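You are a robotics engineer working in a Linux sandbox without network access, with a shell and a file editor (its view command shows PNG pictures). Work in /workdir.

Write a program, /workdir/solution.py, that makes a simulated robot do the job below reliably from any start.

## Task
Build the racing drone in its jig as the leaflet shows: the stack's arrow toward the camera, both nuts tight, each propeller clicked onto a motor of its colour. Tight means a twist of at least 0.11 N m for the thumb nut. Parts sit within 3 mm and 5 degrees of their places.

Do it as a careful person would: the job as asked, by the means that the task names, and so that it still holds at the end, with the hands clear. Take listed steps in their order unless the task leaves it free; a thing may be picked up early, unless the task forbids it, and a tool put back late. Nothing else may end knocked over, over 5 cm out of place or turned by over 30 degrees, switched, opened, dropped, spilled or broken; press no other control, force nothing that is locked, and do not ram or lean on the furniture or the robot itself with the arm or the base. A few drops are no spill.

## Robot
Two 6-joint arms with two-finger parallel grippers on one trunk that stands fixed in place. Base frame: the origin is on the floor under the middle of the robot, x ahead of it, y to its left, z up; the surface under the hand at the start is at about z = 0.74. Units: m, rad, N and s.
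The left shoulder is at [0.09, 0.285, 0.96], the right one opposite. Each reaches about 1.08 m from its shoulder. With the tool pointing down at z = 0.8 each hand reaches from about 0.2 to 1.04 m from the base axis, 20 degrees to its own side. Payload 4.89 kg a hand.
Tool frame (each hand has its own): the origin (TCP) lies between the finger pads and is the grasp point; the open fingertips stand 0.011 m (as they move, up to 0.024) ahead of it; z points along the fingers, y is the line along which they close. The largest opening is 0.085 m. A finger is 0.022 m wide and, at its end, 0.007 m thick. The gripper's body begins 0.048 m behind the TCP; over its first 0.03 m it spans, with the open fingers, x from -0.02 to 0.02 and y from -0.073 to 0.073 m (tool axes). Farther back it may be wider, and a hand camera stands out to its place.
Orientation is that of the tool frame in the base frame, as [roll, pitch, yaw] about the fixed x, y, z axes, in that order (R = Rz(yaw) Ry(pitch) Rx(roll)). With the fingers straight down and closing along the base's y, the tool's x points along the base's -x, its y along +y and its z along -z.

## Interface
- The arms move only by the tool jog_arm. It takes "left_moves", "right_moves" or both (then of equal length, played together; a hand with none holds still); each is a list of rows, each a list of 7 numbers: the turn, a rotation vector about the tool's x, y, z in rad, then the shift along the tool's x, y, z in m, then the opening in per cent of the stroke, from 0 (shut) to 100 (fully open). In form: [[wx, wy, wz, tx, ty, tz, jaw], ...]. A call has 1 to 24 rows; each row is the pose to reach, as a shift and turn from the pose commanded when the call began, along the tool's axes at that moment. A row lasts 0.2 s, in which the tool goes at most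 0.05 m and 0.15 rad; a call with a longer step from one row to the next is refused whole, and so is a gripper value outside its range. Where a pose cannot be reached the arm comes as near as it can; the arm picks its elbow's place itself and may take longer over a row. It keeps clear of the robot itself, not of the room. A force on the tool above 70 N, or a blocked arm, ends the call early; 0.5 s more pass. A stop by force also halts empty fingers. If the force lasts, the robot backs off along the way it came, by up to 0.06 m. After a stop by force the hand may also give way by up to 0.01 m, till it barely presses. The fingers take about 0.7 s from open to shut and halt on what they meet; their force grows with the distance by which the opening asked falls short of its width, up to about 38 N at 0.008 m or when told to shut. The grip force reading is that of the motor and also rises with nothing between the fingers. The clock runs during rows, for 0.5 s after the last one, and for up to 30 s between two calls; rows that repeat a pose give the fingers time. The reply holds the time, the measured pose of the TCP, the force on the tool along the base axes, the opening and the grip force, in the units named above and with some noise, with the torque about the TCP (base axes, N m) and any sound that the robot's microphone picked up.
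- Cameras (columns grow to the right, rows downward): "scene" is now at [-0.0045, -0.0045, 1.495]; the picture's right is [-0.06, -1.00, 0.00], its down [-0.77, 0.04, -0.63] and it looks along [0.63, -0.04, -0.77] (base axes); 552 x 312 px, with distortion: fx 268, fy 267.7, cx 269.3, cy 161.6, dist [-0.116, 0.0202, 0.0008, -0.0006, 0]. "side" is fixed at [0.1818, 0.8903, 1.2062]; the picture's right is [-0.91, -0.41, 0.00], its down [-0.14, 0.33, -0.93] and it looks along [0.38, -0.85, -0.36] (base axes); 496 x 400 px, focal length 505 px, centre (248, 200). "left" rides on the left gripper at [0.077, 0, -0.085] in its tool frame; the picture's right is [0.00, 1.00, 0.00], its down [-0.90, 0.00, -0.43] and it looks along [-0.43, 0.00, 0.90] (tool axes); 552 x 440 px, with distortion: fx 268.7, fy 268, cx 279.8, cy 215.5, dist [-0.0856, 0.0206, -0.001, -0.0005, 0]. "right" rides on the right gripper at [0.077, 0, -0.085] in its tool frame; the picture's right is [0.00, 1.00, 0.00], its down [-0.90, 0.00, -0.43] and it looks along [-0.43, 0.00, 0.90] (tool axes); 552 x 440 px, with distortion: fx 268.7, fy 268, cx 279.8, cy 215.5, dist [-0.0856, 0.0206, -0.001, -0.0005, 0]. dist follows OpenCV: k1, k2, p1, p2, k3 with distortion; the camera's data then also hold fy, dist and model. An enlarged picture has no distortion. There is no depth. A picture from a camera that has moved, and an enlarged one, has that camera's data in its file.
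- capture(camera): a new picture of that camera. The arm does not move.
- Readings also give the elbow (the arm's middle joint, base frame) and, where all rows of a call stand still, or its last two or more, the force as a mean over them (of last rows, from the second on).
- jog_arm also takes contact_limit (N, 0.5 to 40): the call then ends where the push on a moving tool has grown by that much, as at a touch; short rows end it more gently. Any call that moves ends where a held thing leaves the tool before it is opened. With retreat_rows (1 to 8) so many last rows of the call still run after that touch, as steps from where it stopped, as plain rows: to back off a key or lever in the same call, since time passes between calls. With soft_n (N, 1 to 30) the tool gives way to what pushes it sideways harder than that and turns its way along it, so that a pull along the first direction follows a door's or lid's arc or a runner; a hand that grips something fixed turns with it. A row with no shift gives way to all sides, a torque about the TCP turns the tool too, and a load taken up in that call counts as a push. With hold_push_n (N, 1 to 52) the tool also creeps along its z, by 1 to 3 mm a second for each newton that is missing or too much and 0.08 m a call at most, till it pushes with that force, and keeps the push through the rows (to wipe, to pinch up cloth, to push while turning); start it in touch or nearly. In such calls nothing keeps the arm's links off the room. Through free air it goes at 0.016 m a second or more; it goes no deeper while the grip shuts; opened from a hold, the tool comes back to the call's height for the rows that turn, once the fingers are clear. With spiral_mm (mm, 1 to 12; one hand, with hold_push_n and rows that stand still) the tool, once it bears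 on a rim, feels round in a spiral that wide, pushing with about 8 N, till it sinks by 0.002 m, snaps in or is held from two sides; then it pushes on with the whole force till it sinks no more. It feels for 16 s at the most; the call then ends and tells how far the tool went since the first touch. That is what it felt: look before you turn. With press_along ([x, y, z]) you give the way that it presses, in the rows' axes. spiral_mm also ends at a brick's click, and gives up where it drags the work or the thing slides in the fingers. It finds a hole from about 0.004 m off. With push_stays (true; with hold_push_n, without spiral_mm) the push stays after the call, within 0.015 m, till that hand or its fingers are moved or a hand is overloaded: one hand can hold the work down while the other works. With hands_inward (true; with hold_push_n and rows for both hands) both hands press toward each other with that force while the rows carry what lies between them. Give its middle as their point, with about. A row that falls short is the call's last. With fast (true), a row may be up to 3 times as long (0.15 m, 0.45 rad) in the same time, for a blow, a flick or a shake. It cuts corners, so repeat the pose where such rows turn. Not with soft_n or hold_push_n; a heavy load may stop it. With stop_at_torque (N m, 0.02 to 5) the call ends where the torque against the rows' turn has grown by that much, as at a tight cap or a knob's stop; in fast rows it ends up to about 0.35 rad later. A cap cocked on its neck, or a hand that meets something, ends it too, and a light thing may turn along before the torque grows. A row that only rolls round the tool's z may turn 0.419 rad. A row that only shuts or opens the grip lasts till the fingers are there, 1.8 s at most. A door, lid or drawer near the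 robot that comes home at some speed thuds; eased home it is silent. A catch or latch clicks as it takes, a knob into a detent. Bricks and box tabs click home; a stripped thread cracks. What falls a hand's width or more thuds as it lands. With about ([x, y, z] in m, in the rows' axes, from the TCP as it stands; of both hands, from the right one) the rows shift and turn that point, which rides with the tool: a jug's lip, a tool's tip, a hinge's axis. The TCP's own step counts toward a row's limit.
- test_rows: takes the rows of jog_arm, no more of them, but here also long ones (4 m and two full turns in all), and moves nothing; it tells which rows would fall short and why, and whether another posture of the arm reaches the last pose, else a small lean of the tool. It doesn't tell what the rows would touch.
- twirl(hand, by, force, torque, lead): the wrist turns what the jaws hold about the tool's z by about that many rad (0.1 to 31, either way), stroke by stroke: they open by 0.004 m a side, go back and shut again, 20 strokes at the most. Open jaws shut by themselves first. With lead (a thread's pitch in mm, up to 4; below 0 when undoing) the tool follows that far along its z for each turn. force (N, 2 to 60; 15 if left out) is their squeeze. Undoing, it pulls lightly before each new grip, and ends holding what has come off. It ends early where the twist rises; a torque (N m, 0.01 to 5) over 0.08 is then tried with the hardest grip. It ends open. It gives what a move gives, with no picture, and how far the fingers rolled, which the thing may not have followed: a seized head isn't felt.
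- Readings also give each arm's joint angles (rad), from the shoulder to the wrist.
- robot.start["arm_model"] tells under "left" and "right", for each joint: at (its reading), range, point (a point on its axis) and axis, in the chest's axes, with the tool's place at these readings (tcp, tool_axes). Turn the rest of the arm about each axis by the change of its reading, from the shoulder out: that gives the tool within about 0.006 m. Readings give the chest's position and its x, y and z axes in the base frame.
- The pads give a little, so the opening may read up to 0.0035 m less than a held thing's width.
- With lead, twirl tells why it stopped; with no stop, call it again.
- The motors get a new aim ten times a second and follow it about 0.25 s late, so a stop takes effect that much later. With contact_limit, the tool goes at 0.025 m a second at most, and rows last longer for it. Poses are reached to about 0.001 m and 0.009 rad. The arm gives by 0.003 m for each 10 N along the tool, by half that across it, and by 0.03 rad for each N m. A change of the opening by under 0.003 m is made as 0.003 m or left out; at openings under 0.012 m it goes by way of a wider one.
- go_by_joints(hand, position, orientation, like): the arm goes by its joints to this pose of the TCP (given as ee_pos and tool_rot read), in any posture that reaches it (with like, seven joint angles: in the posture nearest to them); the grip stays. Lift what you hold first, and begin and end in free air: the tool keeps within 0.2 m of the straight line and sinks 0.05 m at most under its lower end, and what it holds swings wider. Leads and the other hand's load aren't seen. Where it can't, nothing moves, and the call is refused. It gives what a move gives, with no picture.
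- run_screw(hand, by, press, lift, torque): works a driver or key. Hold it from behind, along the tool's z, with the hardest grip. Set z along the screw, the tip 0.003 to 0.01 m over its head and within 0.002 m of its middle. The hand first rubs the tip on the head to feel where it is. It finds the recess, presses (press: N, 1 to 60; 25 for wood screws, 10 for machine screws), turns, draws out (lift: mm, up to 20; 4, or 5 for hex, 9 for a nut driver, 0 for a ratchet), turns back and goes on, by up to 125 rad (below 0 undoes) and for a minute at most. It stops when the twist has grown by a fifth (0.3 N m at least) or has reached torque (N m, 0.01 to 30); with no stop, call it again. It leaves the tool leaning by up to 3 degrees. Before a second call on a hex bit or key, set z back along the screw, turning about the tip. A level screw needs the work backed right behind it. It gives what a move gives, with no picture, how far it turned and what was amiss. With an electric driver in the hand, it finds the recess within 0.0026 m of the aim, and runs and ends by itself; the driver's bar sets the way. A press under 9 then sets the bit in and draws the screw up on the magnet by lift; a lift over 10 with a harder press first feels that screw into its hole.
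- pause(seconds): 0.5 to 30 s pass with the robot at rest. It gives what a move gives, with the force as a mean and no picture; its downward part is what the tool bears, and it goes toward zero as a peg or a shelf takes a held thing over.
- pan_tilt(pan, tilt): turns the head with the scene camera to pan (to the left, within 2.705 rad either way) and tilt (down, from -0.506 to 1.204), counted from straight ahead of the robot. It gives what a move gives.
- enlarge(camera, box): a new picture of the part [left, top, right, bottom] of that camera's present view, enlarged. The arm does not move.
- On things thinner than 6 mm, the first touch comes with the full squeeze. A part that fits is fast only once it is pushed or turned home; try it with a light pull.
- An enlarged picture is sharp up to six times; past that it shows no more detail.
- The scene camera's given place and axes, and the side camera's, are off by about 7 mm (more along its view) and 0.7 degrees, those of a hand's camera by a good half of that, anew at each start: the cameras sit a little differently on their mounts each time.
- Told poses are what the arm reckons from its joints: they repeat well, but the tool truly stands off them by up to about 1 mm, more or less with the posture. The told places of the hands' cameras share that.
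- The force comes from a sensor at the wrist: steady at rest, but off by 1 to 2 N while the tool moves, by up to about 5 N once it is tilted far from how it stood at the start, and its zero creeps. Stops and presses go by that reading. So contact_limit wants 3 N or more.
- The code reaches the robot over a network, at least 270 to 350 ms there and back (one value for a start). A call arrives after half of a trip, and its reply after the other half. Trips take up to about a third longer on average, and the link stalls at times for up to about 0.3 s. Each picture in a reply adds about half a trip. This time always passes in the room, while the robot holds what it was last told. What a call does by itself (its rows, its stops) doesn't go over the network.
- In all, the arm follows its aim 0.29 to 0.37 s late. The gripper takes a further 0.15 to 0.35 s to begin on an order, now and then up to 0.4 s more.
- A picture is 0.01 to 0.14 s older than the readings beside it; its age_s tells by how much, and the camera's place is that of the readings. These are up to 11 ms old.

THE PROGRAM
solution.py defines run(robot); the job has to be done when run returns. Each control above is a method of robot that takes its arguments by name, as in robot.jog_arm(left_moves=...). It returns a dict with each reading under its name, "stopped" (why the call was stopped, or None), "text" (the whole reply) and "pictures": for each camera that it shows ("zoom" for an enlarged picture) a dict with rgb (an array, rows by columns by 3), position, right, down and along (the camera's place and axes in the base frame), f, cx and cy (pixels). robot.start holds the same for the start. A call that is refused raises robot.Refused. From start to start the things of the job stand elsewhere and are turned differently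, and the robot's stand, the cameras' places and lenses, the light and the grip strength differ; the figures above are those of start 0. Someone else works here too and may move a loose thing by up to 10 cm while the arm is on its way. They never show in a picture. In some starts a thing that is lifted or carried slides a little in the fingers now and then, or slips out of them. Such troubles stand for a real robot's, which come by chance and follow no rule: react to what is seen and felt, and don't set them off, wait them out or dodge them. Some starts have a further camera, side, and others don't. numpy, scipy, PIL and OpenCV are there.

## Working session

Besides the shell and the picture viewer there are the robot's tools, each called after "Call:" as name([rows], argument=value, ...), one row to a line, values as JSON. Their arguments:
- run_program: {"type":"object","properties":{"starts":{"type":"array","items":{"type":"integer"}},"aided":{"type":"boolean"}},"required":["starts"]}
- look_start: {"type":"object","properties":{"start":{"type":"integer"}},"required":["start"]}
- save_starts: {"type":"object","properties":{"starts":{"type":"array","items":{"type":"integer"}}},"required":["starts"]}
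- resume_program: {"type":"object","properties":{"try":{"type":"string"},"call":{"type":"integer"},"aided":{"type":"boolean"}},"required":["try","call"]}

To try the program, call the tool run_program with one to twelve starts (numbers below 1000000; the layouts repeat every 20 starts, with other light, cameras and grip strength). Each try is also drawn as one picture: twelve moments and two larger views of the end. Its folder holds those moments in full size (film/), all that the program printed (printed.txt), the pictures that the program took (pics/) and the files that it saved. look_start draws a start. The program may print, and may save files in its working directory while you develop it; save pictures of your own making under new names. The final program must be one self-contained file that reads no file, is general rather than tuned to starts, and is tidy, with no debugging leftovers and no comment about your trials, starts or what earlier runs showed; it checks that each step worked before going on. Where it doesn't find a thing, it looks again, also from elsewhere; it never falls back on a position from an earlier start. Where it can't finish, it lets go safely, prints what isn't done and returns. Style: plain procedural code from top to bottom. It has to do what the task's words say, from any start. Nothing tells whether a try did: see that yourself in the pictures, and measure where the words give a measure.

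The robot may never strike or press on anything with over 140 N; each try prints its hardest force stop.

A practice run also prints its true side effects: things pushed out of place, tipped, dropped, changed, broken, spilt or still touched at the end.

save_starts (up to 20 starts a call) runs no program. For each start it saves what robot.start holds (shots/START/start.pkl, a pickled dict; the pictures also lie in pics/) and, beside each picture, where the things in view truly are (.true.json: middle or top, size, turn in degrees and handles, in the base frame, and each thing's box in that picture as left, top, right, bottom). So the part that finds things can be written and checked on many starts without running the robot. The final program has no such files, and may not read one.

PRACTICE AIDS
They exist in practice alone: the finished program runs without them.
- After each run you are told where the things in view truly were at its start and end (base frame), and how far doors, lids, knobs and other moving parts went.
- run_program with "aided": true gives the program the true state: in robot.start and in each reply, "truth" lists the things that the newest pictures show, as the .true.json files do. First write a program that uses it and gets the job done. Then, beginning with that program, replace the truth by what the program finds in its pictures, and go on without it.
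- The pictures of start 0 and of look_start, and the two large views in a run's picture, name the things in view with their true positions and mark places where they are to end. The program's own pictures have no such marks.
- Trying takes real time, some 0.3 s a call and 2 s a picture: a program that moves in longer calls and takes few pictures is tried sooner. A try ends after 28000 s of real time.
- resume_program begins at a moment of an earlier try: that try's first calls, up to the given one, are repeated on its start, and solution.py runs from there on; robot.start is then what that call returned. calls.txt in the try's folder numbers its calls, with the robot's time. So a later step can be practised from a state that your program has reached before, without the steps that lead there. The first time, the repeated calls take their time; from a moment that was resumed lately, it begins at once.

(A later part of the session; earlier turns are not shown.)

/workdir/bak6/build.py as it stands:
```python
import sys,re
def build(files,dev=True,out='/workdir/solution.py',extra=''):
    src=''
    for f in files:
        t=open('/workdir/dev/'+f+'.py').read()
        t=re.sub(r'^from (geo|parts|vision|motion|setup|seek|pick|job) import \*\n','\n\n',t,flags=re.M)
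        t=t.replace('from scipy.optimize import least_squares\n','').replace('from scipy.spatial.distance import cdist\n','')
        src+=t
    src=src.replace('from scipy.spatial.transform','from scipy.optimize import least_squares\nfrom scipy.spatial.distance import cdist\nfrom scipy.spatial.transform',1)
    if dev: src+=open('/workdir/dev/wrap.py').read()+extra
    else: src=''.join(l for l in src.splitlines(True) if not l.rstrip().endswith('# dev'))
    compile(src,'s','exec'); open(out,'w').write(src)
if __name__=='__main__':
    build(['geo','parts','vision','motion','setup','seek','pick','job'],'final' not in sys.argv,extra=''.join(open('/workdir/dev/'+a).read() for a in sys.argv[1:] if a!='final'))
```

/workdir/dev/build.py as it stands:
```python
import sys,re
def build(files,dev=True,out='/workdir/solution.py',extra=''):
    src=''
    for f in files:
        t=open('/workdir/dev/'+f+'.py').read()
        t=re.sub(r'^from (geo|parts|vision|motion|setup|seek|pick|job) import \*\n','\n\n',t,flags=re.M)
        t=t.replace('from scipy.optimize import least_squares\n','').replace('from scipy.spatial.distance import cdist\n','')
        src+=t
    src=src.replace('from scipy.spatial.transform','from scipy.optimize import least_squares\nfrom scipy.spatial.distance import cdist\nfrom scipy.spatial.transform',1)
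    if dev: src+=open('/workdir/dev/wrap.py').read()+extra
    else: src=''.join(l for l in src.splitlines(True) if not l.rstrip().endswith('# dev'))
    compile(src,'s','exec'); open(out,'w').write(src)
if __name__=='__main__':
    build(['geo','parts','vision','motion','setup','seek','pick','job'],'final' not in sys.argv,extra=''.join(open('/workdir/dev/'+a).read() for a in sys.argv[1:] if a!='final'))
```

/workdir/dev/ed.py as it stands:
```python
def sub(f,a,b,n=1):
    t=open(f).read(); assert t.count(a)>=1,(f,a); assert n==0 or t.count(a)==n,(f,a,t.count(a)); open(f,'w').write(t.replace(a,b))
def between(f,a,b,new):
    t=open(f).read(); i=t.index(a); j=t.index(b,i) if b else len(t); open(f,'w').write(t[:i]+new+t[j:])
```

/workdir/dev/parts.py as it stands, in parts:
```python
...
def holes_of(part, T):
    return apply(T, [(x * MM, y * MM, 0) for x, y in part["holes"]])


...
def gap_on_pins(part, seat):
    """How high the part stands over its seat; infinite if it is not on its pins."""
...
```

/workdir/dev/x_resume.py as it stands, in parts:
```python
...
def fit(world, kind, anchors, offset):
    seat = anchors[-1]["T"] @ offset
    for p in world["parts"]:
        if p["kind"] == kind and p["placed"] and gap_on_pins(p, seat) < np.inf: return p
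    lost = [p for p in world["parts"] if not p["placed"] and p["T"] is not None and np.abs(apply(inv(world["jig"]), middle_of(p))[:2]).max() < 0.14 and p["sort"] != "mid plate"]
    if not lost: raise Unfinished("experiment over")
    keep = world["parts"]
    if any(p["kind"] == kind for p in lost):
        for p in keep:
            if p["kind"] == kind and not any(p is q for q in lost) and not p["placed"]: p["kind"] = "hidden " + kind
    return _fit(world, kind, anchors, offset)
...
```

```bash
cd /workdir/dev; cat x_drop.py | head -40; python3 - <<'E'
from ed import *
sub('x_resume.py','p["placed"] and gap_on_pins(p, seat) < np.inf: return p','p["placed"] and np.linalg.norm(holes_of(p, p["T"]).mean(0) - holes_of(p, seat).mean(0)) < 0.008: return p')
E
python3 build.py x_resume.py; cat parts.py | sed -n 200,330p
```

```text
# ---- practice only: open the fingers on the way, to exercise the recovery
import sys as _sys
_rng = [None]
_jog = jog
_CHANCE = {"arm": 0.3, "mid plate": 0.45, "stack": 0.45, "camera": 0.45, "top plate": 0.7, "nut": 0.45, "propeller": 0.4}
def jog(hand, poses, **o):
    f = _sys._getframe(1)
    if hand["held"] and f.f_code.co_name == "travel" and f.f_back.f_code.co_name in ("sight_seat", "line_up"):
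        part = hand["held"]
        if _rng[0] is None: _rng[0] = np.random.default_rng(int(abs(hand["robot"].start["left_ee_pos"][0]) * 1e4 + hand["robot"].start["pictures"]["scene"]["f"] * 100))
        rng = _rng[0]
        if "drop" not in part:
            part["drop"] = rng.choice(["sight_seat", "line_up"], p=[0.75, 0.25]) if rng.random() < _CHANCE[part["sort"]] else None
        if part["drop"] == f.f_back.f_code.co_name:
            part["drop"] = None
            k = int(rng.integers(len(poses) // 4, len(poses)))
            if k > 2 and _jog(hand, poses[:k - 2]): return "stopped"
            if not hand["held"]: return "stopped"
            last = poses[max(0, k - 2):k + 2]
            rows = rows_for(hand, last)
            set_opening(hand, hand["opening"] + 0.012)
            for r in list(rows.values())[0][1:] or list(rows.values())[0]: r[6] = hand["jaw"]
            give_up_hold(hand, last[-1])
            take_readings(hand, hand["robot"].jog_arm(**rows)); hand["aim"] = hand["pose"]
            print("DROPPED", part["kind"], f.f_back.f_code.co_name, hand["pose"][:3, 3] - f.f_locals["world"]["jig"][:3, 3])
            return "the held thing left the tool"
    return _jog(hand, poses, **o)
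def tighten(hand, level):
    nut = hand["held"]
    jog(hand, [hand["aim"]] * 2, hold_push_n=8, spiral_mm=3)
    if not hand["held"]: return
    give_up_hold(hand, hand["pose"])
    take_readings(hand, hand["robot"].twirl(hand=hand["name"], by=6, force=15, torque=NUT_TORQUE, lead=NUT_PITCH))
    hand["aim"] = hand["pose"]; set_opening(hand, hand["opening"])
    nut["fastened"] = True
_gap = gap_on_pins
def gap_on_pins(part, seat):
    return _gap(part, seat) - 7 * MM * (part["sort"] == "nut" and part["fastened"])
    add_solid(m, rectangle(0, 193, -210, 210), 0, 266)
    m["solids"][0] = np.vstack([m["solids"][0], [*face, 0]])
    m["solids"].append(np.array([[-1, 0, 0, -0.22]]))
    return finish(m)


JIG, BOTTOM, LEAFLET = jig_model(), bottom_model(), leaflet_model()
MODELS = {"red arm": arm_model("red"), "blue arm": arm_model("blue"), "mid plate": mid_model(), "stack": stack_model(),
          "camera": camera_model(), "top plate": top_model(), "nut": nut_model(),
          "red propeller": propeller_model("red"), "blue propeller": propeller_model("blue")}
UNDERSIDES = {"stack": [stack_model(False)], "top plate": [top_model(False)]}
DISGUISING_LIES = {"camera": [shift(-0.011, 0, 0.009) @ turn(y=np.pi / 2)],
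                   "arm": [shift(0.128, 0, 0.032) @ turn(y=-0.2) @ turn(x=np.pi) @ shift(x=-0.128)]}
UPPER_MARKS = {"stack": finish(add_arrow(new_model())), "top plate": finish(add_pad(new_model()))}


def grips(spots, yaws, tip, width, cost=0.0, leans=(0,)):
    """Grips from above: at these places along x and yaws and leans of the hand, with the fingertips at this height."""
    return [(x, yaw, lean, tip, width, cost + 0.3 * k + abs(lean) / 12)
            for k, x in enumerate(spots) for yaw in yaws for lean in leans]


def pinches(place, yaws, width, depth):
    """Level closing lines through this place, round which the hand may lean; the fingertips pass it by depth."""
    return [(place, (0, 0, yaw), width, depth) for yaw in yaws]


# How each sort of part is handled, in mm and degrees of its own frame.
#   core: the middle of its most telling piece       lies: the turns about x and y at which it can lie fallen over
#   grips: for setting it on its seat                pinches: for standing it up or moving it within reach
#   copies: how many yaws of it fit its seat         holes: what has to line up
#   entry: how far over its seat it meets its pins   rest: how far over its seat it stops until it is fastened
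#   sight: where in the tool's frame its seat shows past it          crown: where a fingertip can press it
#   passing: for turning it over: the giver's fingertip height and width, and how far beside and past them the taker grips
HANDLING = {
    "arm": dict(core=(128, 0, 16), lies=((90, 0), (-90, 0), (140, 0), (-140, 0), (180, 0)),
                grips=grips((85, 91, 96), (0,), 1, 12) + grips((85, 91, 96), (180,), 1, 12, 1.5),
                pinches=pinches((128, 0, 19), (0, 45, 90, 135), 28, 5) + pinches((95, 0, 3), (0,), 12, 2)
                + pinches((66, 0, 3), (0,), 12, 2) + pinches((30, 0, 3), (0,), 15, 2)
                + [((x, 0, 3), (roll, 0, 0), width, depth) for x in (95, 60)
                   for roll, width, depth in ((90, 6, 2), (40, 13, 5), (-40, 13, 5))],
                copies=1, holes=((16, 0), (35, 0)), entry=12.1, rest=0, sight=(55, 28), crown=(60, 0, 6)),
    "mid plate": dict(core=(0, 0, 2), lies=(),
                      grips=grips((0, -5, 5), (0, 180), -3.5, 58) + grips((40,), (0,), 9, 11, 1.5)
                      + grips((40,), (90, 270), 9, 11, 2) + grips((40,), (180,), 9, 11, 3)
                      + grips((20, -20, 36, -36, 52), (0, 180), -3.5, 58, 7),
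                      pinches=pinches((40, 0, 21), (0, 45, 90, 135), 11, 6) + pinches((-40, 0, 23), (0,), 11, 5),
                      copies=1, holes=((-40, 0), (40, 0)), entry=40.1, rest=0, sight=(60, 58), crown=(0, 0, 2.8)),
    "stack": dict(core=(0, 0, 8), lies=(), grips=grips((0, -4, 4), (0, 180), 1.5, 39), pinches=pinches((0, 0, 6), (0, 90), 39, 4),
                  copies=1, holes=((-15, -15), (15, 15)), entry=16.1, rest=0, sight=(55, 10), crown=(0, 0, 11),
                  passing=(6, 39, 0, 0)),
    "camera": dict(core=(0, 0, 11), lies=((90, 0), (-90, 0), (0, 90), (0, -90), (180, 0)), grips=grips((-3,), (0, 180), 13, 22),
                   pinches=pinches((0, 0, 11), (0,), 22, 2) + pinches((-4.5, 0, 12), (90,), 27, 2),
                   copies=1, holes=((-9, -11), (9, 11)), entry=11, rest=0, sight=(50, 10), crown=(-4, 0, 22)),
    "top plate": dict(core=(0, 0, 2), lies=(),
                      grips=grips((0, -10, 10), (0, 180), -3, 44) + grips((0,), (0, 180), -1, 32, 5)
                      + [way for side in (1, -1) for yaw, cost in ((90 - 90 * side, 2), (90 + 90 * side, 4))
                         for way in grips(side * np.array([24, 38, 52]), (yaw,), -3, 44, cost)],
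                      pinches=[], copies=2, holes=((-40, 0), (40, 0)), entry=11.2, rest=0, sight=(60, 50), crown=(0, 0, 4.4),
                      passing=(-3, 44, 32, 9)),
    "nut": dict(core=(0, 0, 6), lies=((90, 0),), grips=grips((0,), range(0, 360, 30), 5, 17.6),
                pinches=pinches((0, 0, 6), (0, 45, 90, 135), 17.6, 1),
                copies=12, holes=((0, 0),), entry=8.8, rest=6.5, sight=(35, 10), crown=(0, 0, 12), passing=(6.6, 17.6, 0, 0)),
    "propeller": dict(core=(0, 0, 5), lies=((50, 0), (-50, 0), (90, 0)),
                      grips=grips((0,), (0, 180), 1.5, 15) + grips((0,), (0, 180), 4, 15, leans=(15, -15, 28, -28)),
                      pinches=[((0, 0, 5), (roll, 0, 0), width, 4)
                               for roll, width in ((0, 15), (30, 17.5), (-30, 17.5), (60, 16), (-60, 16), (90, 10))]
                      + [((x, 0, 5), (roll, 0, 0), 13.5, 4.5) for x in (36, -36, 48, -48) for roll in (0, 25, -25)],
                      copies=2, holes=((0, 0),), entry=8, rest=2.5, sight=(35, 28), crown=(0, 0, 10), passing=(5.6, 15, 0, 0)),
}


def new_part(kind, T):
    """T is None while the part's place is not known at all; it is sure once seen, and fresh if just seen from near."""
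    sort = kind.removeprefix("red ").removeprefix("blue ")
    return {"kind": kind, "sort": sort, "model": MODELS[kind], **HANDLING[sort], "T": T, "sure": T is not None,
            "fresh": False, "misses": [], "upside down": False, "fastened": False, "placed": False}


def core_of(part, T):
    return apply(T, np.multiply(part["core"], MM))


def holes_of(part, T):
    return apply(T, [(x * MM, y * MM, 0) for x, y in part["holes"]])


def outline(part, T):
    return apply(T, part["model"]["edges"][::3, :3])


def lowest_of(part, T):
    return np.vstack([outline(part, T), holes_of(part, T)])[:, 2].min()


def alike(part, T):
    """The poses in which the part looks and fits the same as at T."""
    return turned(T, np.arange(part["copies"]) * 2 * np.pi / part["copies"])


def gap_on_pins(part, seat):
    """How high the part stands over its seat; infinite if it is not on its pins."""
    for T in alike(part, seat):
        off = holes_of(part, part["T"]) - holes_of(part, T)
        if np.linalg.norm(off[:, :2], axis=1).max() < (6 if part["sort"] == "nut" else 2.5) * MM:
            return off[:, 2].max() if off[:, 2].max() < part["entry"] * MM else np.inf
    return np.inf


def lies_of(part):
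    return [turn(*np.radians(lie)) for lie in ((0, 0), *part["lies"])]


def spots_at(part, T):
    """The colours that tell the part at this pose. Of most fallen parts, only the main one does."""
    if part["sort"] == "camera":
        return camera_spots(max((lie[2, :3] for lie in lies_of(part)), key=lambda up: up @ T[2, :3]))
    if part["sort"] == "arm" and tilt_of(T) > 2.2:
        return arm_underside()
    return part["model"]["spots"][:1 if tilt_of(T) > 0.6 else None]


def guises(part):
    """Level sets of colour spots to search for."""
    fallen = [{"spots": [(colour, apply(T, points)) for colour, points in spots_at(part, T)]}
              for T in DISGUISING_LIES.get(part["sort"], [])]
    return [part["model"]] + UNDERSIDES.get(part["sort"], []) + fallen
```

Call:
resume_program(try="019_start72", call=600)

```text
start 72: the program ran to its end; ended at 2723 s after 381 calls; force stops 0; side effects: none; picture: runs/029_start72/film.png
truly, at the start (base frame, m): red motor arm middle [0.344, 0.063, 0.756], turned 80.0 degrees; blue motor arm middle [0.357, 0.257, 0.756], turned -64.0 degrees; red motor arm middle [0.53, 0.126, 0.756], turned 87.0 degrees; blue motor arm middle [0.644, 0.253, 0.756], turned -158.0 degrees; mid plate middle [0.524, -0.323, 0.763], turned -173.0 degrees; top plate middle [0.636, -0.358, 0.754], turned -160.0 degrees; flight stack middle [0.611, 0.131, 0.746], turned -49.0 degrees; flight camera middle [0.615, 0.062, 0.751], turned -119.0 degrees; red racing propeller middle [0.315, -0.354, 0.761], turned 125.0 degrees; blue racing propeller middle [0.39, -0.308, 0.761], turned 118.0 degrees; red racing propeller middle [0.352, -0.331, 0.761], turned 123.0 degrees; blue racing propeller middle [0.428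, -0.285, 0.761], turned 121.0 degrees; thumb nut middle [0.413, 0.12, 0.746], turned 171.0 degrees; thumb nut middle [0.349, 0.159, 0.746], turned -134.0 degrees; bottom plate middle [0.472, -0.085, 0.776], turned -90.0 degrees; racing drone leaflet middle [0.77, -0.058, 0.873], turned -90.0 degrees
truly, at the end (base frame, m): red motor arm middle [0.424, -0.03, 0.771], turned 134.0 degrees; blue motor arm middle [0.423, -0.138, 0.771], turned -136.0 degrees; red motor arm middle [0.531, -0.139, 0.771], turned -45.0 degrees; blue motor arm middle [0.531, -0.031, 0.771], turned 45.0 degrees; mid plate middle [0.474, -0.085, 0.775], turned -91.0 degrees; top plate middle [0.477, -0.085, 0.792], turned -90.0 degrees; flight stack middle [0.477, -0.085, 0.77], turned -91.0 degrees; flight camera middle [0.413, -0.084, 0.775], turned -91.0 degrees; red racing propeller middle [0.568, -0.176, 0.785], turned 135.0 degrees; blue racing propeller middle [0.567, 0.006, 0.785], turned -149.0 degrees; red racing propeller middle [0.389, 0.008, 0.785], turned -46.0 degrees; blue racing propeller middle [0.386, -0.174, 0.785], turned -140.0 degrees; thumb nut middle [0.517, -0.085, 0.802], turned 144.0 degrees; thumb nut middle [0.437, -0.085, 0.802], turned -126.0 degrees; shirt tub middle [0.432, -0.865, 0.782], turned -180.0 degrees; plate rest middle [0.592, -0.374, 0.746], turned -70.0 degrees
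real 2299 cpu 667 sim 2722.8 calls 381
```

Call:
resume_program(try="019_start64", call=675)

```text
start 64: the program ran to its end; ended at 2291 s after 366 calls; force stops 0; side effects: none; picture: runs/030_start64/film.png
truly, at the start (base frame, m): red motor arm middle [0.465, 0.213, 0.756], turned -101.0 degrees; blue motor arm middle [0.538, 0.381, 0.756], turned -104.0 degrees; red motor arm middle [0.599, 0.176, 0.756], turned -38.0 degrees; blue motor arm middle [0.745, 0.354, 0.756], turned -179.0 degrees; mid plate middle [0.631, -0.292, 0.766], turned 151.0 degrees; top plate middle [0.704, -0.335, 0.754], turned 151.0 degrees; flight stack middle [0.406, 0.374, 0.746], turned 13.0 degrees; flight camera middle [0.346, 0.091, 0.751], turned -179.0 degrees; red racing propeller middle [0.366, -0.256, 0.761], turned 76.0 degrees; blue racing propeller middle [0.45, -0.283, 0.761], turned 69.0 degrees; red racing propeller middle [0.408, -0.269, 0.761], turned 74.0 degrees; blue racing propeller middle [0.491, -0.297, 0.761], turned 72.0 degrees; thumb nut middle [0.335, -0.027, 0.746], turned -55.0 degrees; thumb nut middle [0.528, -0.364, 0.746], turned 144.0 degrees; bottom plate middle [0.522, -0.035, 0.776], turned -90.0 degrees; racing drone leaflet middle [0.783, 0.06, 0.873], turned -93.0 degrees
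truly, at the end (base frame, m): red motor arm middle [0.482, 0.018, 0.773], turned 129.0 degrees; blue motor arm middle [0.47, -0.09, 0.774], turned -141.0 degrees; red motor arm middle [0.578, -0.101, 0.776], turned -50.0 degrees; blue motor arm middle [0.59, 0.007, 0.774], turned 38.0 degrees; mid plate middle [0.526, -0.04, 0.781], turned -96.0 degrees; top plate middle [0.528, -0.04, 0.798], turned 84.0 degrees; flight stack middle [0.53, -0.041, 0.775], turned -96.0 degrees; flight camera middle [0.466, -0.034, 0.776], turned -96.0 degrees; red racing propeller middle [0.449, 0.058, 0.785], turned 129.0 degrees; blue racing propeller middle [0.508, -0.415, 0.745], turned 45.0 degrees; red racing propeller middle [0.61, -0.142, 0.789], turned -51.0 degrees; blue racing propeller middle [0.43, -0.123, 0.785], turned 38.0 degrees; thumb nut middle [0.568, -0.044, 0.807], turned -43.0 degrees; thumb nut middle [0.489, -0.036, 0.805], turned -106.0 degrees; shirt tub middle [0.482, -0.815, 0.782], turned -180.0 degrees; propeller stand middle [0.429, -0.276, 0.751], turned -108.0 degrees
Not finished: the blue propeller does not stay on its seat
real 1488 cpu 188 sim 2290.8 calls 366
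```

Call:
resume_program(try="019_start61", call=148)

```text
start 61: the program ran to its end; ended at 1026 s after 142 calls; force stops 0; side effects: none; picture: runs/031_start61/film.png
truly, at the start (base frame, m): red motor arm middle [0.369, 0.288, 0.756], turned -101.0 degrees; blue motor arm middle [0.622, 0.461, 0.756], turned -97.0 degrees; red motor arm middle [0.62, 0.345, 0.756], turned -177.0 degrees; blue motor arm middle [0.544, 0.228, 0.756], turned 111.0 degrees; mid plate middle [0.553, -0.171, 0.766], turned 3.0 degrees; top plate middle [0.633, -0.264, 0.754], turned 175.0 degrees; flight stack middle [0.493, 0.369, 0.746], turned 62.0 degrees; flight camera middle [0.396, 0.176, 0.751], turned 134.0 degrees; red racing propeller middle [0.299, -0.222, 0.761], turned 108.0 degrees; blue racing propeller middle [0.385, -0.201, 0.761], turned 101.0 degrees; red racing propeller middle [0.342, -0.211, 0.761], turned 106.0 degrees; blue racing propeller middle [0.427, -0.191, 0.761], turned 104.0 degrees; thumb nut middle [0.286, -0.022, 0.746], turned -80.0 degrees; thumb nut middle [0.293, 0.304, 0.746], turned -103.0 degrees; bottom plate middle [0.472, 0.015, 0.776], turned -90.0 degrees; racing drone leaflet middle [0.744, 0.058, 0.873], turned -90.0 degrees
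truly, at the end (base frame, m): red motor arm middle [0.531, -0.039, 0.771], turned -45.0 degrees; blue motor arm middle [0.423, -0.04, 0.771], turned -135.0 degrees; red motor arm middle [0.422, 0.068, 0.772], turned 135.0 degrees; blue motor arm middle [0.531, 0.069, 0.772], turned 45.0 degrees; mid plate middle [0.436, -0.369, 0.754], turned 4.0 degrees; top plate middle [0.633, -0.264, 0.754], turned 175.0 degrees; flight stack middle [0.493, 0.369, 0.746], turned 62.0 degrees; flight camera middle [0.396, 0.176, 0.751], turned 134.0 degrees; red racing propeller middle [0.299, -0.222, 0.761], turned 108.0 degrees; blue racing propeller middle [0.385, -0.201, 0.761], turned 101.0 degrees; red racing propeller middle [0.342, -0.211, 0.761], turned 106.0 degrees; blue racing propeller middle [0.427, -0.191, 0.761], turned 104.0 degrees; thumb nut middle [0.286, -0.022, 0.746], turned -80.0 degrees; thumb nut middle [0.293, 0.304, 0.746], turned -103.0 degrees; shirt tub middle [0.432, -0.765, 0.782], turned -180.0 degrees
Not finished: experiment over
real 2126 cpu 1298 sim 1025.6 calls 142
```

```bash
cd /workdir; ls -t runs | head -4; for r in $(ls -t runs | head -3); do echo == $r; grep -v "jog_arm: stopped\|anchor\|miss \[\|in hand" runs/$r/trace.txt | cut -c1-170; done
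```

```text
031_start61
030_start64
029_start72
028_start67
== 031_start61
[0 341s] snapshot /workdir/dev/snaps/019_start61_148.pkl
[6 348s] locate red arm [0.76, 0.76, 0.76, 0.76] [ 1.5378  2.2553  0.94    0.51   -0.0598  0.7587]
[7 348s] take red arm left cost 18.9 gap 0.0035 [ 0.13   2.718  0.989  0.1    0.012 -0.011] [0.4718 0.0289 0.7893]
[12 388s] aside red arm [-0.355 -0.077 -2.694  0.429  0.255  0.783]
[22 411s] locate red arm [0.84, 0.84, 0.84, 0.84] [2.4309 0.4708 0.3654 0.3364 0.2116 0.7474]
[23 411s] take red arm left cost 15.4 gap 0.005 [-1.399 -1.399 -1.074  0.128  0.021  0.013] [0.4611 0.2423 0.7691]
[28 452s] aside red arm [-0.348 -0.085 -2.641  0.465  0.235  0.775]
[38 476s] locate red arm [0.49, 0.65, 0.66, 0.71] [-2.8847 -1.1805 -0.1069  0.4772  0.0145  0.7525]
[39 476s] take red arm left cost 18.6 gap 0.005 [-3.142  0.     0.     0.095  0.    -0.019] [0.5359 0.0736 0.7899]
[42 512s] missed 0.0
[50 524s] locate red arm [0.34, 0.35, 0.35, 0.35] [ 1.6824  2.3405  0.8577  0.5609 -0.0898  0.7606]
[54 558s] locate red arm [0.52, 0.54, 0.56, 0.56] [-2.847   1.1723 -0.1026  0.4739  0.0201  0.758 ]
[58 594s] locate red arm [0.36, 0.37, 0.39, 0.4] [ 0.4801 -2.7879 -0.986   0.5494  0.0557  0.7777]
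[62 628s] locate red arm [0.54, 0.54, 0.58, 0.63] [-2.7483 -1.1171  0.1254  0.4761  0.0139  0.7606]
[68 668s] locate red arm [0.41, 0.42, 0.54, 0.57] [-2.531   1.0733 -0.1457  0.473   0.0197  0.7625]
[72 704s] locate red arm [0.44, 0.48, 0.48, 0.59] [-2.0611  0.9714 -0.1174  0.4687  0.0189  0.776 ]
[78 744s] locate red arm [0.52, 0.53, 0.56, 0.67] [ 2.8507  1.1827 -0.1049  0.4761  0.0127  0.7665]
[84 784s] locate red arm [0.52, 0.6, 0.61, 0.63] [-2.7932 -1.1354  0.1179  0.4762  0.0144  0.761 ]
[88 818s] locate red arm [0.59, 0.61, 0.61, 0.62] [-2.7981 -1.1455 -0.0029  0.4769  0.0142  0.7556]
[94 859s] locate red arm [0.28, 0.29, 0.32, 0.35] [-0.0117  0.0303  1.0796  0.5043 -0.0127  0.7355]
[98 895s] locate red arm [0.61, 0.61, 0.8, 0.8] [ 1.3902 -0.9184 -0.8019  0.4209  0.3552  0.7454]
[99 895s] take red arm left cost 6.7 gap 0.005 [-0.715  0.715  1.45   0.128  0.015  0.03 ] [0.4495 0.2284 0.7685]
[104 936s] aside red arm [-0.222  0.898  0.451  0.43   0.248  0.77 ]
[114 957s] locate red arm [0.86, 0.86, 0.86, 0.86] [ 0.0056 -0.0052 -1.0951  0.3597  0.356   0.7395]
[115 957s] take red arm left cost 0.5 gap 0.005 [ 0.    -0.     0.     0.085  0.     0.025] [0.3984 0.2806 0.7653]
[130 1002s] lowered to 10.3 [ 1.   0.6 -0.4] open 0.0119
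[131 1005s] wiggled [0.4171 0.0739 0.7842] [1.2 0.8 0.5]
[133 1009s] lowered to 0.2 [0.9 0.5 0.4] open 0.0119
[139 1016s] seated? red arm 0.76 [[-0.3, 0.0, 0.6], [-0.4, -0.1, 0.5]] [-0.     0.005  0.008]
[139 1016s] done: red arm
[139 1016s] Not finished: experiment over
== 030_start64
[0 1556s] snapshot /workdir/dev/snaps/019_start64_675.pkl
[6 1563s] locate blue propeller [0.86, 0.86, 0.86, 0.86] [ 0.0225 -0.5593 -2.5692  0.5952 -0.0826  0.7556]
[7 1563s] take blue propeller right cost 6.1 gap 0.005 [0.    0.68  3.067 0.048 0.008 0.023] [ 0.5546 -0.1035  0.7841]
[12 1584s] aside blue propeller [ 0.427  0.11   0.496  0.45  -0.426  0.766]
[13 1589s] GONE blue propeller [ 0.4505 -0.4264  0.7865] 0.0
[21 1601s] locate blue propeller [0.96, 0.96, 0.96, 0.96] [ 0.0234 -0.0304 -2.4509  0.4731 -0.3687  0.7393]
[22 1601s] take blue propeller right cost 0.1 gap 0.005 [ 0.    -0.     3.142  0.    -0.     0.026] [ 0.473  -0.3687  0.7658]
[40 1634s] aside blue propeller [ 0.     0.005  0.789  0.509 -0.414  0.763]
[50 1657s] locate blue propeller [0.95, 0.95, 0.95, 0.95] [-0.0133 -0.0118  0.7861  0.5093 -0.4148  0.7396]
[51 1657s] take blue propeller right cost 0.1 gap 0.005 [ 0.    -0.     0.    -0.     0.     0.026] [ 0.5092 -0.4148  0.7658]
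[69 1692s] aside blue propeller [ 0.004 -0.005  0.785  0.509 -0.415  0.762]
[79 1715s] locate blue propeller [0.95, 0.95, 0.95, 0.95] [-0.0145 -0.0136  0.7857  0.509  -0.4142  0.7392]
[80 1715s] take blue propeller right cost 0.1 gap 0.005 [ 0.    -0.     0.    -0.     0.     0.026] [ 0.5087 -0.4142  0.7658]
[98 1749s] aside blue propeller [ 0.001  0.002  0.789  0.508 -0.415  0.763]
[108 1772s] locate blue propeller [0.95, 0.95, 0.95, 0.95] [-0.0164 -0.0141  0.7849  0.5086 -0.4149  0.7396]
[109 1772s] take blue propeller right cost 0.1 gap 0.005 [ 0.    -0.     0.    -0.     0.     0.026] [ 0.5085 -0.4149  0.7658]
[127 1807s] aside blue propeller [ 0.008 -0.003  0.788  0.509 -0.414  0.762]
[137 1830s] locate blue propeller [0.94, 0.94, 0.94, 0.94] [ 0.0182 -0.0156 -2.3555  0.5092 -0.4145  0.7391]
[138 1830s] take blue propeller right cost 0.1 gap 0.005 [ 0.    -0.     3.142  0.    -0.     0.026] [ 0.5089 -0.4145  0.7658]
[156 1864s] aside blue propeller [ 0.005 -0.002  0.789  0.509 -0.414  0.762]
[166 1887s] locate blue propeller [0.95, 0.95, 0.95, 0.95] [-0.0164 -0.0127  0.7841  0.5087 -0.4143  0.7402]
[167 1887s] take blue propeller right cost 0.1 gap 0.005 [ 0.    -0.     0.    -0.     0.     0.026] [ 0.5088 -0.4143  0.7658]
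[185 1922s] aside blue propeller [ 0.003 -0.001  0.786  0.508 -0.415  0.763]
[195 1945s] locate blue propeller [0.95, 0.95, 0.95, 0.95] [ 0.0183 -0.0193 -2.3567  0.5089 -0.4149  0.7392]
[196 1945s] take blue propeller right cost 0.1 gap 0.005 [ 0.    -0.     3.142  0.    -0.     0.026] [ 0.5086 -0.4149  0.7658]
[214 1980s] aside blue propeller [ 0.007 -0.008  0.792  0.509 -0.415  0.762]
[224 2003s] locate blue propeller [0.95, 0.95, 0.95, 0.95] [-0.0088 -0.0104  0.7834  0.5088 -0.4145  0.7398]
[225 2003s] take blue propeller right cost 0.1 gap 0.005 [ 0.    -0.     0.    -0.     0.     0.026] [ 0.5087 -0.4145  0.7658]
[243 2038s] aside blue propeller [ 0.004 -0.008  0.786  0.509 -0.414  0.762]
[253 2061s] locate blue propeller [0.95, 0.95, 0.95, 0.95] [-0.0106 -0.0144  0.7912  0.509  -0.4141  0.7397]
[254 2061s] take blue propeller right cost 0.1 gap 0.005 [ 0.    -0.     0.    -0.     0.     0.026] [ 0.5089 -0.4141  0.7658]
[272 2096s] aside blue propeller [ 0.01  -0.008  0.792  0.509 -0.415  0.762]
[282 2118s] locate blue propeller [0.95, 0.95, 0.95, 0.95] [-0.0122 -0.013   0.7895  0.5089 -0.4147  0.7399]
[283 2118s] take blue propeller right cost 0.1 gap 0.005 [ 0.    -0.     0.    -0.     0.     0.026] [ 0.5089 -0.4147  0.7658]
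[301 2154s] aside blue propeller [ 0.008 -0.007  0.789  0.509 -0.415  0.762]
[311 2176s] locate blue propeller [0.95, 0.95, 0.95, 0.95] [ 0.0065 -0.0065 -2.3526  0.5087 -0.4145  0.7406]
[312 2176s] take blue propeller right cost 0.1 gap 0.005 [ 0.    -0.     3.142  0.    -0.     0.026] [ 0.5089 -0.4145  0.7658]
[330 2212s] aside blue propeller [ 0.003 -0.     0.783  0.508 -0.415  0.762]
[340 2235s] locate blue propeller [0.95, 0.95, 0.95, 0.95] [ 0.0176 -0.0197 -2.3519  0.5084 -0.4152  0.7394]
[341 2235s] take blue propeller right cost 0.1 gap 0.005 [ 0.    -0.     3.142  0.    -0.     0.026] [ 0.5082 -0.4152  0.7658]
[359 2269s] aside blue propeller [ 0.002  0.002  0.786  0.508 -0.415  0.762]
[363 2285s] Not finished: the blue propeller does not stay on its seat
== 029_start72
[0 1512s] snapshot /workdir/dev/snaps/019_start72_600.pkl
[2 1520s] RESYNC [-3.6 -2.  -1.6  0.7  0.3  2.4] [-0.6  0.3  0.1]
[7 1525s] locate red propeller [0.92, 0.92, 0.92, 0.92] [-0.0158 -0.0796 -0.5505  0.3906 -0.0205  0.7532]
[8 1525s] take red propeller left cost 8.4 gap 0.005 [ 0.    -0.393  0.    -0.058  0.     0.028] [0.3396 0.0107 0.777 ]
[11 1544s] missed 0.0
[19 1555s] locate red propeller [0.89, 0.89, 0.89, 0.9] [-0.1665  0.0331  2.8204  0.3887 -0.022   0.7525]
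[20 1555s] take red propeller left cost 6.9 gap 0.005 [-0.205  0.     3.135  0.052 -0.     0.026] [ 0.3365 -0.0048  0.7719]
[24 1574s] GONE red propeller [ 0.3367 -0.0047  0.7896] 0.0009
[32 1584s] locate red propeller [0.93, 0.93, 0.93, 0.94] [-0.032  -0.0844 -0.5106  0.39   -0.0226  0.7526]
[33 1584s] take red propeller left cost 10.8 gap 0.0035 [ 0.    -0.524  0.    -0.061  0.     0.027] [0.3351 0.0085 0.7745]
[36 1604s] missed 0.0
[44 1615s] locate red propeller [0.84, 0.85, 0.91, 0.91] [-0.148   0.008   2.7336  0.3878 -0.0184  0.7529]
[45 1615s] take red propeller left cost 9.8 gap 0.0035 [-0.813  0.     3.035  0.043  0.     0.027] [ 0.3456 -0.0007  0.7756]
[48 1635s] missed 0.0012
[56 1646s] locate red propeller [0.93, 0.93, 0.93, 0.93] [-0.1247 -0.0243  2.679   0.3899 -0.0247  0.7543]
[57 1646s] take red propeller left cost 11.5 gap 0.005 [ 0.    -0.     3.142  0.043 -0.     0.026] [ 0.3491 -0.0055  0.777 ]
[60 1664s] missed 0.0021
[61 1666s] RESYNC [ 3.8 -2.   4.9 -0.3 -0.2 -6.1] [ 0.3 -0.4 -0.3]
[62 1668s] RESYNC [ 0.9  1.  -1.   0.2 -0.3  6.4] [-0.1  0.  -0.4]
[68 1675s] locate red propeller [0.92, 0.92, 0.92, 0.92] [ 0.0248  0.5672  2.5422  0.3869 -0.0319  0.7548]
[69 1675s] SHORT left [0.3277 0.0046 0.7724] 11 row 11 (row 11: the arm would meet the robot's body; short by 0.016 m and 0.0 rad; no clear posture reaches the last pos
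[70 1692s] RESYNC [-3.6  0.  -3.6  0.4 -0.1 -2.5] [-0.5 -0.1  0.4]
[71 1692s] take red propeller right cost 14.1 gap 0.005 [-0.414  0.773 -0.171  0.068  0.008  0.023] [0.3277 0.0046 0.7724]
[74 1703s] missed 0.0003
[82 1722s] RESYNC [-5.6  4.   4.6  2.3  0.8  0.2] [-0.2  0.5  0.2]
[83 1722s] locate red propeller [0.9, 0.9, 0.9, 0.9] [ 0.0526 -0.1349 -0.4163  0.385  -0.0238  0.7525]
[84 1722s] take red propeller left cost 11.6 gap 0.005 [-1.01   0.     2.975 -0.064  0.     0.026] [0.3231 0.0018 0.7708]
[88 1749s] missed 0.0
[97 1765s] locate red propeller [0.94, 0.94, 0.94, 0.95] [-0.3993 -0.27    2.4611  0.3782 -0.0276  0.7552]
[98 1765s] take red propeller left cost 7.4 gap 0.0035 [-0.583  0.65  -2.93  -0.028 -0.008  0.022] [ 0.3966 -0.041   0.7837]
[101 1787s] missed 0.0021
[109 1798s] locate red propeller [0.92, 0.92, 0.92, 0.92] [-0.3918 -0.2534  2.4743  0.3777 -0.0251  0.7544]
[110 1798s] take red propeller left cost 9.5 gap 0.005 [-0.583  0.65  -2.93   0.064 -0.009  0.024] [0.325  0.0187 0.7656]
[112 1820s] touched 3.3 [1.  0.2 0.8]
[114 1823s] missed 0.0
[122 1834s] locate red propeller [0.93, 0.93, 0.93, 0.94] [-0.1259  0.0132  2.6482  0.3799 -0.0218  0.7518]
[123 1834s] slide red propeller left [-0.0238 -0.0183  0.    ] 0.1 [-0.     -0.     -1.5708  0.3759 -0.0243  0.7865]
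[125 1865s] met at 0.00033828485116504936
[133 1879s] locate red propeller [0.93, 0.93, 0.93, 0.93] [-0.1673 -0.0564  2.6792  0.3804 -0.0202  0.7523]
[134 1879s] take red propeller left cost 16.8 gap 0.005 [ 0.813 -0.     3.035  0.061 -0.     0.028] [0.3226 0.0065 0.773 ]
[137 1899s] missed 0.0
[145 1910s] locate red propeller [0.91, 0.91, 0.91, 0.92] [-0.2116 -0.0745  2.7382  0.3803 -0.0153  0.7529]
[146 1910s] SHORT left [0.3144 0.0104 0.7681] 11 row 11 (row 11: the arm would meet the robot's body; short by 0.046 m and 0.0 rad; another posture of the arm reaches th
[147 1926s] RESYNC [ 8.6 -2.   1.6  3.1  1.1  2.6] [0.9 0.1 0. ]
[148 1926s] take red propeller right cost 14.4 gap 0.005 [0.    0.785 0.    0.068 0.    0.025] [0.3144 0.0104 0.7681]
[149 1929s] RESYNC [-550.8 -384.  1664.8  203.2  320.4  166.6] [ 0.4  0.4 -1.1]
[152 1937s] RESYNC [-5.6 -2.   0.4 -2.5 -0.6  2.3] [ 0.2 -0.1 -0.3]
[157 1942s] locate red propeller [0.91, 0.91, 0.91, 0.91] [-0.2563 -0.124   2.7397  0.3808 -0.015   0.7529]
[158 1942s] slide red propeller left [-0.0183 -0.0238  0.    ] 10.0 [-0.     -0.     -2.0944  0.3771 -0.0188  0.7882]
[160 1962s] met at -1.2807758576149908e-05
[168 1977s] locate red propeller [0.9, 0.91, 0.91, 0.91] [-0.1608 -0.0373  2.6502  0.3796 -0.0166  0.7526]
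[169 1977s] slide red propeller left [-0.0277 -0.0115  0.    ] 7.7 [-0.     -0.     -2.0944  0.3748 -0.0183  0.7874]
[171 1997s] met at -0.0004892374466214378
[179 2012s] locate red propeller [0.94, 0.94, 0.94, 0.94] [-0.0899  0.0002  2.7171  0.3711 -0.0202  0.7521]
[180 2012s] take red propeller left cost 11.9 gap 0.005 [0.    0.785 0.    0.067 0.    0.024] [0.3083 0.0078 0.7721]
[184 2037s] missed 0.0009
[193 2053s] locate red propeller [0.61, 0.65, 0.65, 0.83] [ 1.5087 -0.4495 -0.1672  0.3749 -0.0108  0.7588]
[194 2053s] slide red propeller left [-0.0183 -0.0238  0.    ] 0.1 [-0.     -0.     -2.0944  0.3702 -0.019   0.7923]
[196 2088s] met at -0.0011636960776419958
[204 2104s] locate red propeller [0.93, 0.93, 0.93, 0.93] [-0.2407 -0.0393  2.4474  0.3667 -0.0243  0.7537]
[205 2104s] take red propeller left cost 8.0 gap 0.005 [-0.613  0.     3.081 -0.049  0.     0.026] [ 0.3992 -0.0543  0.7872]
[208 2121s] missed 0.0015
[216 2132s] locate red propeller [0.59, 0.59, 0.6, 0.6] [ 0.3312 -0.3713 -0.6972  0.3696 -0.023   0.7469]
[220 2168s] locate red propeller [0.75, 0.75, 0.83, 0.83] [ 0.5731  1.9384  1.6792  0.3597 -0.0291  0.7595]
[221 2168s] slide red propeller left [-0.0183 -0.0238  0.    ] 0.0 [-0.     -0.     -0.5236  0.3601 -0.0288  0.7898]
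[223 2202s] met at 0.0008655751438849668
[231 2215s] locate red propeller [0.54, 0.55, 0.55, 0.65] [ 0.4778  1.2666  2.1739  0.3716 -0.0371  0.7341]
[235 2249s] locate red propeller [0.64, 0.65, 0.86, 0.88] [ 0.4328  1.8618  1.6492  0.3612 -0.0285  0.7587]
[236 2249s] slide red propeller left [-0.0183 -0.0238  0.    ] 0.0 [-0.     -0.     -0.5236  0.3623 -0.028   0.7897]
[238 2263s] met at 0.0012073904107191558
[246 2276s] locate red propeller [0.64, 0.65, 0.66, 0.68] [ 0.1408  0.2873  2.574   0.3746 -0.0235  0.7311]
[250 2310s] locate red propeller [0.81, 0.81, 0.82, 0.82] [ 1.4276 -0.6606 -0.3147  0.3687 -0.0197  0.757 ]
[251 2310s] slide red propeller left [-0.0183 -0.0238  0.    ] 0.0 [-0.     -0.     -0.5236  0.363  -0.0273  0.7915]
[253 2344s] met at -0.0008936468105612549
[261 2357s] locate red propeller [0.51, 0.54, 0.54, 0.83] [ 0.5558  1.8748  1.8401  0.3622 -0.0284  0.7587]
[262 2357s] slide red propeller left [-0.0238 -0.0183  0.    ] 0.0 [-0.     -0.     -0.5236  0.3615 -0.0271  0.7899]
[264 2390s] met at 0.0009619318235174479
[272 2402s] locate red propeller [0.54, 0.55, 0.63, 0.67] [ 0.1425  0.2814  2.5964  0.3752 -0.0244  0.7313]
[276 2438s] locate red propeller [0.76, 0.76, 0.77, 0.81] [ 0.2957  1.9312  1.5883  0.3606 -0.0291  0.7595]
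[277 2438s] take red propeller left cost 12.5 gap 0.002 [ 0.399 -2.006 -2.006 -0.008  0.019  0.005] [ 0.3654 -0.0256  0.7819]
[282 2480s] aside red propeller [0.506 0.637 0.893 0.37  0.115 0.767]
[292 2500s] locate red propeller [0.79, 0.83, 0.86, 0.86] [-0.6488  1.8342 -1.4397  0.3461  0.1255  0.7493]
[293 2500s] take red propeller left cost 10.8 gap 0.005 [-0.141 -2.154  2.154 -0.003 -0.02   0.005] [0.3489 0.1196 0.7769]
[296 2538s] missed 0.0
[297 2541s] RESYNC [ 1.5  5.6 -2.2 -0.1 -1.3 -3.4] [-0.1 -1.   0.6]
[298 2543s] RESYNC [ 2.   0.   0.  -0.   1.2  3.2] [-0.1 -1.   0.2]
[304 2550s] locate red propeller [0.94, 0.94, 0.94, 0.94] [ 0.0279 -0.0221  0.777   0.3373  0.1358  0.7382]
[305 2550s] take red propeller left cost 0.1 gap 0.005 [ 0.    -0.     0.    -0.     0.     0.026] [0.3365 0.1349 0.7658]
[317 2582s] lowered to 0.5 [-0.8  0.2  0.1] open 0.0147
[323 2593s] pressed 20 -0.1 [-3.   0.9 18.8] False
[324 2595s] pressed 30 -0.2 [-5.1  2.7 28.8] False
[325 2598s] pressed 40 -0.2 [-7.5  4.4 39.2] False
[326 2600s] pressed 50 -0.2 [-9.   6.2 49.4] False
[327 2602s] take red propeller left cost 0.0 gap 0.005 [ 0.   -0.    0.   -0.    0.    0.03] [0.3888 0.0073 0.8099]
[332 2615s] RESYNC [-5.6 -2.  -3.6  1.7 -0.3 -4.5] [ 0.3 -0.4  0.3]
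[337 2632s] met None [ 3.  -1.6 -2.6  1.1  0.9  1. ] [-3.3  0.4 -2. ] [-3.6  4.7  0. ]
[339 2635s] shut [ 5.  -1.9 -8.1  1.   0.6 -0.4] 0.0147 [-1.9  0.6 -2.4]
[345 2653s] aside red propeller [-0.    -0.     0.     0.457 -0.505  0.765]
[347 2657s] SLIPPED red propeller [ 0.4569 -0.5048  0.7852] 0.0
[355 2667s] locate red propeller [0.93, 0.93, 0.93, 0.93] [-0.0136  0.0019  0.3301  0.4557 -0.5048  0.7406]
[356 2667s] take red propeller right cost 0.5 gap 0.005 [ 0.    -0.     0.    -0.     0.     0.026] [ 0.4559 -0.5048  0.7658]
[370 2701s] lowered to 1.3 [ 0.4 -0.1  1.1] open 0.0147
[376]    jog_arm: heard: snap
[376 2712s] pressed 20 -1.2 [-2.6 -3.3 18.8] True
[377 2714s] done: red propeller
```

```bash
cd /workdir; ls runs/019_start64 runs/030_start64; grep -v "jog_arm: stopped\|miss \[\|in hand" runs/019_start64/trace.txt | awk -F'[][ ]' '$2>600 && $2<720' | cut -c1-170; echo; head -30 runs/030_start64/trace.txt | cut -c1-200
```

```text
runs/019_start64:
calls.txt
film
film.png
log.pkl
pics
printed.txt
solution.py
trace.txt

runs/030_start64:
calls.txt
film
film.png
log.pkl
pics
printed.txt
solution.py
trace.txt
[602 1422s] lowered to 2.3 [-0.1  0.3  1.5] open 0.0148
[608]    jog_arm: heard: snap
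[608 1434s] pressed 20 -2.0 [-3.4 -2.4 19.3] True
[609 1435s] done: red propeller
[612 1441s] track red propeller 0.93 0.87 [ 0.     -0.      1.2933  0.4083 -0.2696  0.756 ]
[613 1441s] take red propeller right cost 0.4 gap 0.005 [ 0.    -0.     0.    -0.     0.     0.026] [ 0.4083 -0.2696  0.7818]
[621 1455s] anchor red arm 0.97 [ 0.1 -0.8  3.5  0.7  1.   0. ]
[626 1464s] lowered to 2.2 [0.  0.2 1.2] open 0.0148
[632 1476s] pressed 20 -0.9 [-2.7 -1.4 20.2] False
[633]    jog_arm: heard: snap
[633 1478s] pressed 30 -1.9 [-4.2 -1.7 29.6] True
[634 1479s] done: red propeller
[637 1485s] track blue propeller 0.93 0.87 [-0.     -0.      1.2581  0.4922 -0.2971  0.756 ]
[638 1485s] take blue propeller right cost 0.1 gap 0.005 [ 0.    -0.     0.    -0.     0.     0.026] [ 0.4922 -0.2971  0.7818]
[645 1498s] DROPPED blue propeller sight_seat [-0.047  -0.0857  0.0838]
[652 1507s] locate blue propeller [0.94, 0.94, 0.94, 0.94] [-0.0372 -0.0465  1.1893  0.4743 -0.1356  0.751 ]
[653 1507s] take blue propeller right cost 11.0 gap 0.0035 [ 0.    -0.     0.    -0.     0.     0.026] [ 0.4729 -0.1355  0.7767]
[655 1524s] touched 0.6 [0.2 0.5 0.6]
[662 1532s] anchor blue arm 0.95 [  0.5  -0.3 -23.5  -0.9   2.2   0. ]
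[667 1542s] lowered to 0.5 [0.  0.8 1.7] open 0.0148
[673 1552s] pressed 20 0.6 [-3.6 -0.3 19. ] False
[674]    jog_arm: heard: snap
[674 1555s] pressed 30 -0.3 [-5.8 -3.7 29.5] True
[675 1556s] done: blue propeller
[681 1563s] locate blue propeller [0.86, 0.87, 0.88, 0.88] [-0.4043 -0.0156  0.5156  0.5954 -0.0827  0.755 ]
[682 1563s] take blue propeller right cost 25.9 gap 0.0035 [ 0.    -0.489  0.    -0.011  0.     0.028] [ 0.5823 -0.078   0.7814]
[684 1578s] touched 35.2 [ 0.  -0.8  0.4]
[691 1587s] locate blue propeller [0.87, 0.87, 0.87, 0.88] [-0.4015 -0.0128  0.5132  0.5953 -0.0826  0.7552]
[692 1587s] take blue propeller right cost 26.9 gap 0.002 [0.    0.489 0.    0.011 0.    0.028] [ 0.6022 -0.0669  0.7797]
[694 1603s] touched 38.7 [ 2.6 -1.9  3.1]
[701 1611s] locate blue propeller [0.86, 0.88, 0.88, 0.88] [-0.4297 -0.0205  0.5116  0.5953 -0.0828  0.7554]
[702 1611s] take blue propeller right cost 27.1 gap 0.005 [ 0.505  0.639  0.171  0.023 -0.011  0.024] [ 0.6179 -0.0707  0.7792]
[702 1611s] NO WAY -0.04216813565059243 [ 0.6402 -0.0619  0.8051]
[704 1627s] RESYNC [-0.6  5.   1.6  0.1 -0.2 -2.2] [-0.1 -0.2  0.3]
[709 1632s] locate blue propeller [0.87, 0.87, 0.87, 0.88] [-0.4132 -0.0214  0.5105  0.5958 -0.0827  0.7547]
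[710 1632s] take blue propeller right cost 28.0 gap 0.005 [ 0.511 -0.511 -0.137 -0.019 -0.01   0.022] [ 0.5816 -0.0911  0.7807]
[712 1648s] touched 32.5 [-0.5  0.5  3.6]
[713 1650s] RESYNC [ 0.7 -5.  -3.3 -0.   0.  -3.4] [-1.1  0.3 -1. ]
[719 1656s] locate blue propeller [0.89, 0.89, 0.89, 0.89] [-0.4182 -0.0163  0.5128  0.5953 -0.0823  0.7556]

[0 1556s] snapshot /workdir/dev/snaps/019_start64_675.pkl
[6 1563s] locate blue propeller [0.86, 0.86, 0.86, 0.86] [ 0.0225 -0.5593 -2.5692  0.5952 -0.0826  0.7556]
[7 1563s] take blue propeller right cost 6.1 gap 0.005 [0.    0.68  3.067 0.048 0.008 0.023] [ 0.5546 -0.1035  0.7841]
[12 1584s] aside blue propeller [ 0.427  0.11   0.496  0.45  -0.426  0.766]
[13 1589s] GONE blue propeller [ 0.4505 -0.4264  0.7865] 0.0
[21 1601s] locate blue propeller [0.96, 0.96, 0.96, 0.96] [ 0.0234 -0.0304 -2.4509  0.4731 -0.3687  0.7393]
[22 1601s] take blue propeller right cost 0.1 gap 0.005 [ 0.    -0.     3.142  0.    -0.     0.026] [ 0.473  -0.3687  0.7658]
[26 1616s] in hand [0.56, 0.5, 0.58] 0.56 [ 0.4  2.2 -4.2  1.2 -0.1 -0. ] open 0.0148
[29 1624s] in hand [0.56, 0.57, 0.66] 0.56 [ 0.3  0.5 -0.3  0.   0.   0.7] open 0.0148
[30 1624s] anchor blue arm 0.13 [ -0.    0.1 -15.    0.1  -1.5   0. ]
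[32 1627s] in hand [0.6, 0.6, 0.62] 0.6 [ 0.3  0.1  1.1  0.   0.  -0.6] open 0.0148
[33 1627s] anchor blue arm 0.16 [  0.1   0.1 -30.4  -0.9   2.5  -0. ]
[35 1631s] in hand [0.61, 0.61, 0.68] 0.61 [0.7 0.5 0.3 0.  0.  0.1] open 0.0148
[36 1631s] anchor blue arm 0.14 [-0.1  0.1  0.5  0.4 -3.8 -0. ]
[38 1634s] in hand [0.59, 0.59, 0.58] 0.59 [ 0.5  0.7 -0.9  0.  -0.  -0.1] open 0.0148
[39 1634s] anchor blue arm 0.14 [ 0.   0.1 29.  -2.6 -2.6 -0. ]
[40 1634s] aside blue propeller [ 0.     0.005  0.789  0.509 -0.414  0.763]
[42]    jog_arm: stopped in row 15 (right hand): the force on the tool changed by as much as was asked; the commanded pose now lies on the row's line, as far along as the tool got
[50 1657s] locate blue propeller [0.95, 0.95, 0.95, 0.95] [-0.0133 -0.0118  0.7861  0.5093 -0.4148  0.7396]
[51 1657s] take blue propeller right cost 0.1 gap 0.005 [ 0.    -0.     0.    -0.     0.     0.026] [ 0.5092 -0.4148  0.7658]
[55 1674s] in hand [0.51, 0.5, 0.55] 0.51 [-0.3 -0.3  2.3 -0.7  0.   0. ] open 0.0148
[58 1682s] in hand [0.5, 0.59, 0.65] 0.65 [-1.9  2.8 -1.8 -0.7  0.   1.2] open 0.0148
[59 1682s] anchor blue arm 0.15 [  0.1   0.1 -29.4   0.5   0.5   0. ]
[61 1685s] in hand [0.65, 0.65, 0.68] 0.65 [ 0.2 -0.3 -0.9  0.  -0.1  0.1] open 0.0148
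[62 1685s] anchor blue arm 0.15 [ -0.1  -0.  -28.6  -0.3   1.9   0. ]
[64 1688s] in hand [0.63, 0.69, 0.68] 0.63 [ 0.2  2.2  1.4  0.   0.1 -0.3] open 0.0148
[65 1688s] anchor blue arm 0.14 [ 0.   0.  -1.4  0.5 -3.7 -0. ]
[67 1692s] in hand [0.61, 0.61, 0.62] 0.61 [ 0.1  1.7  0.4  0.  -0.  -0.1] open 0.0148
[68 1692s] anchor blue arm 0.15 [ 0.  -0.3 14.4 -0.9 -2.8  0. ]
[69 1692s] aside blue propeller [ 0.004 -0.005  0.785  0.509 -0.415  0.762]
```

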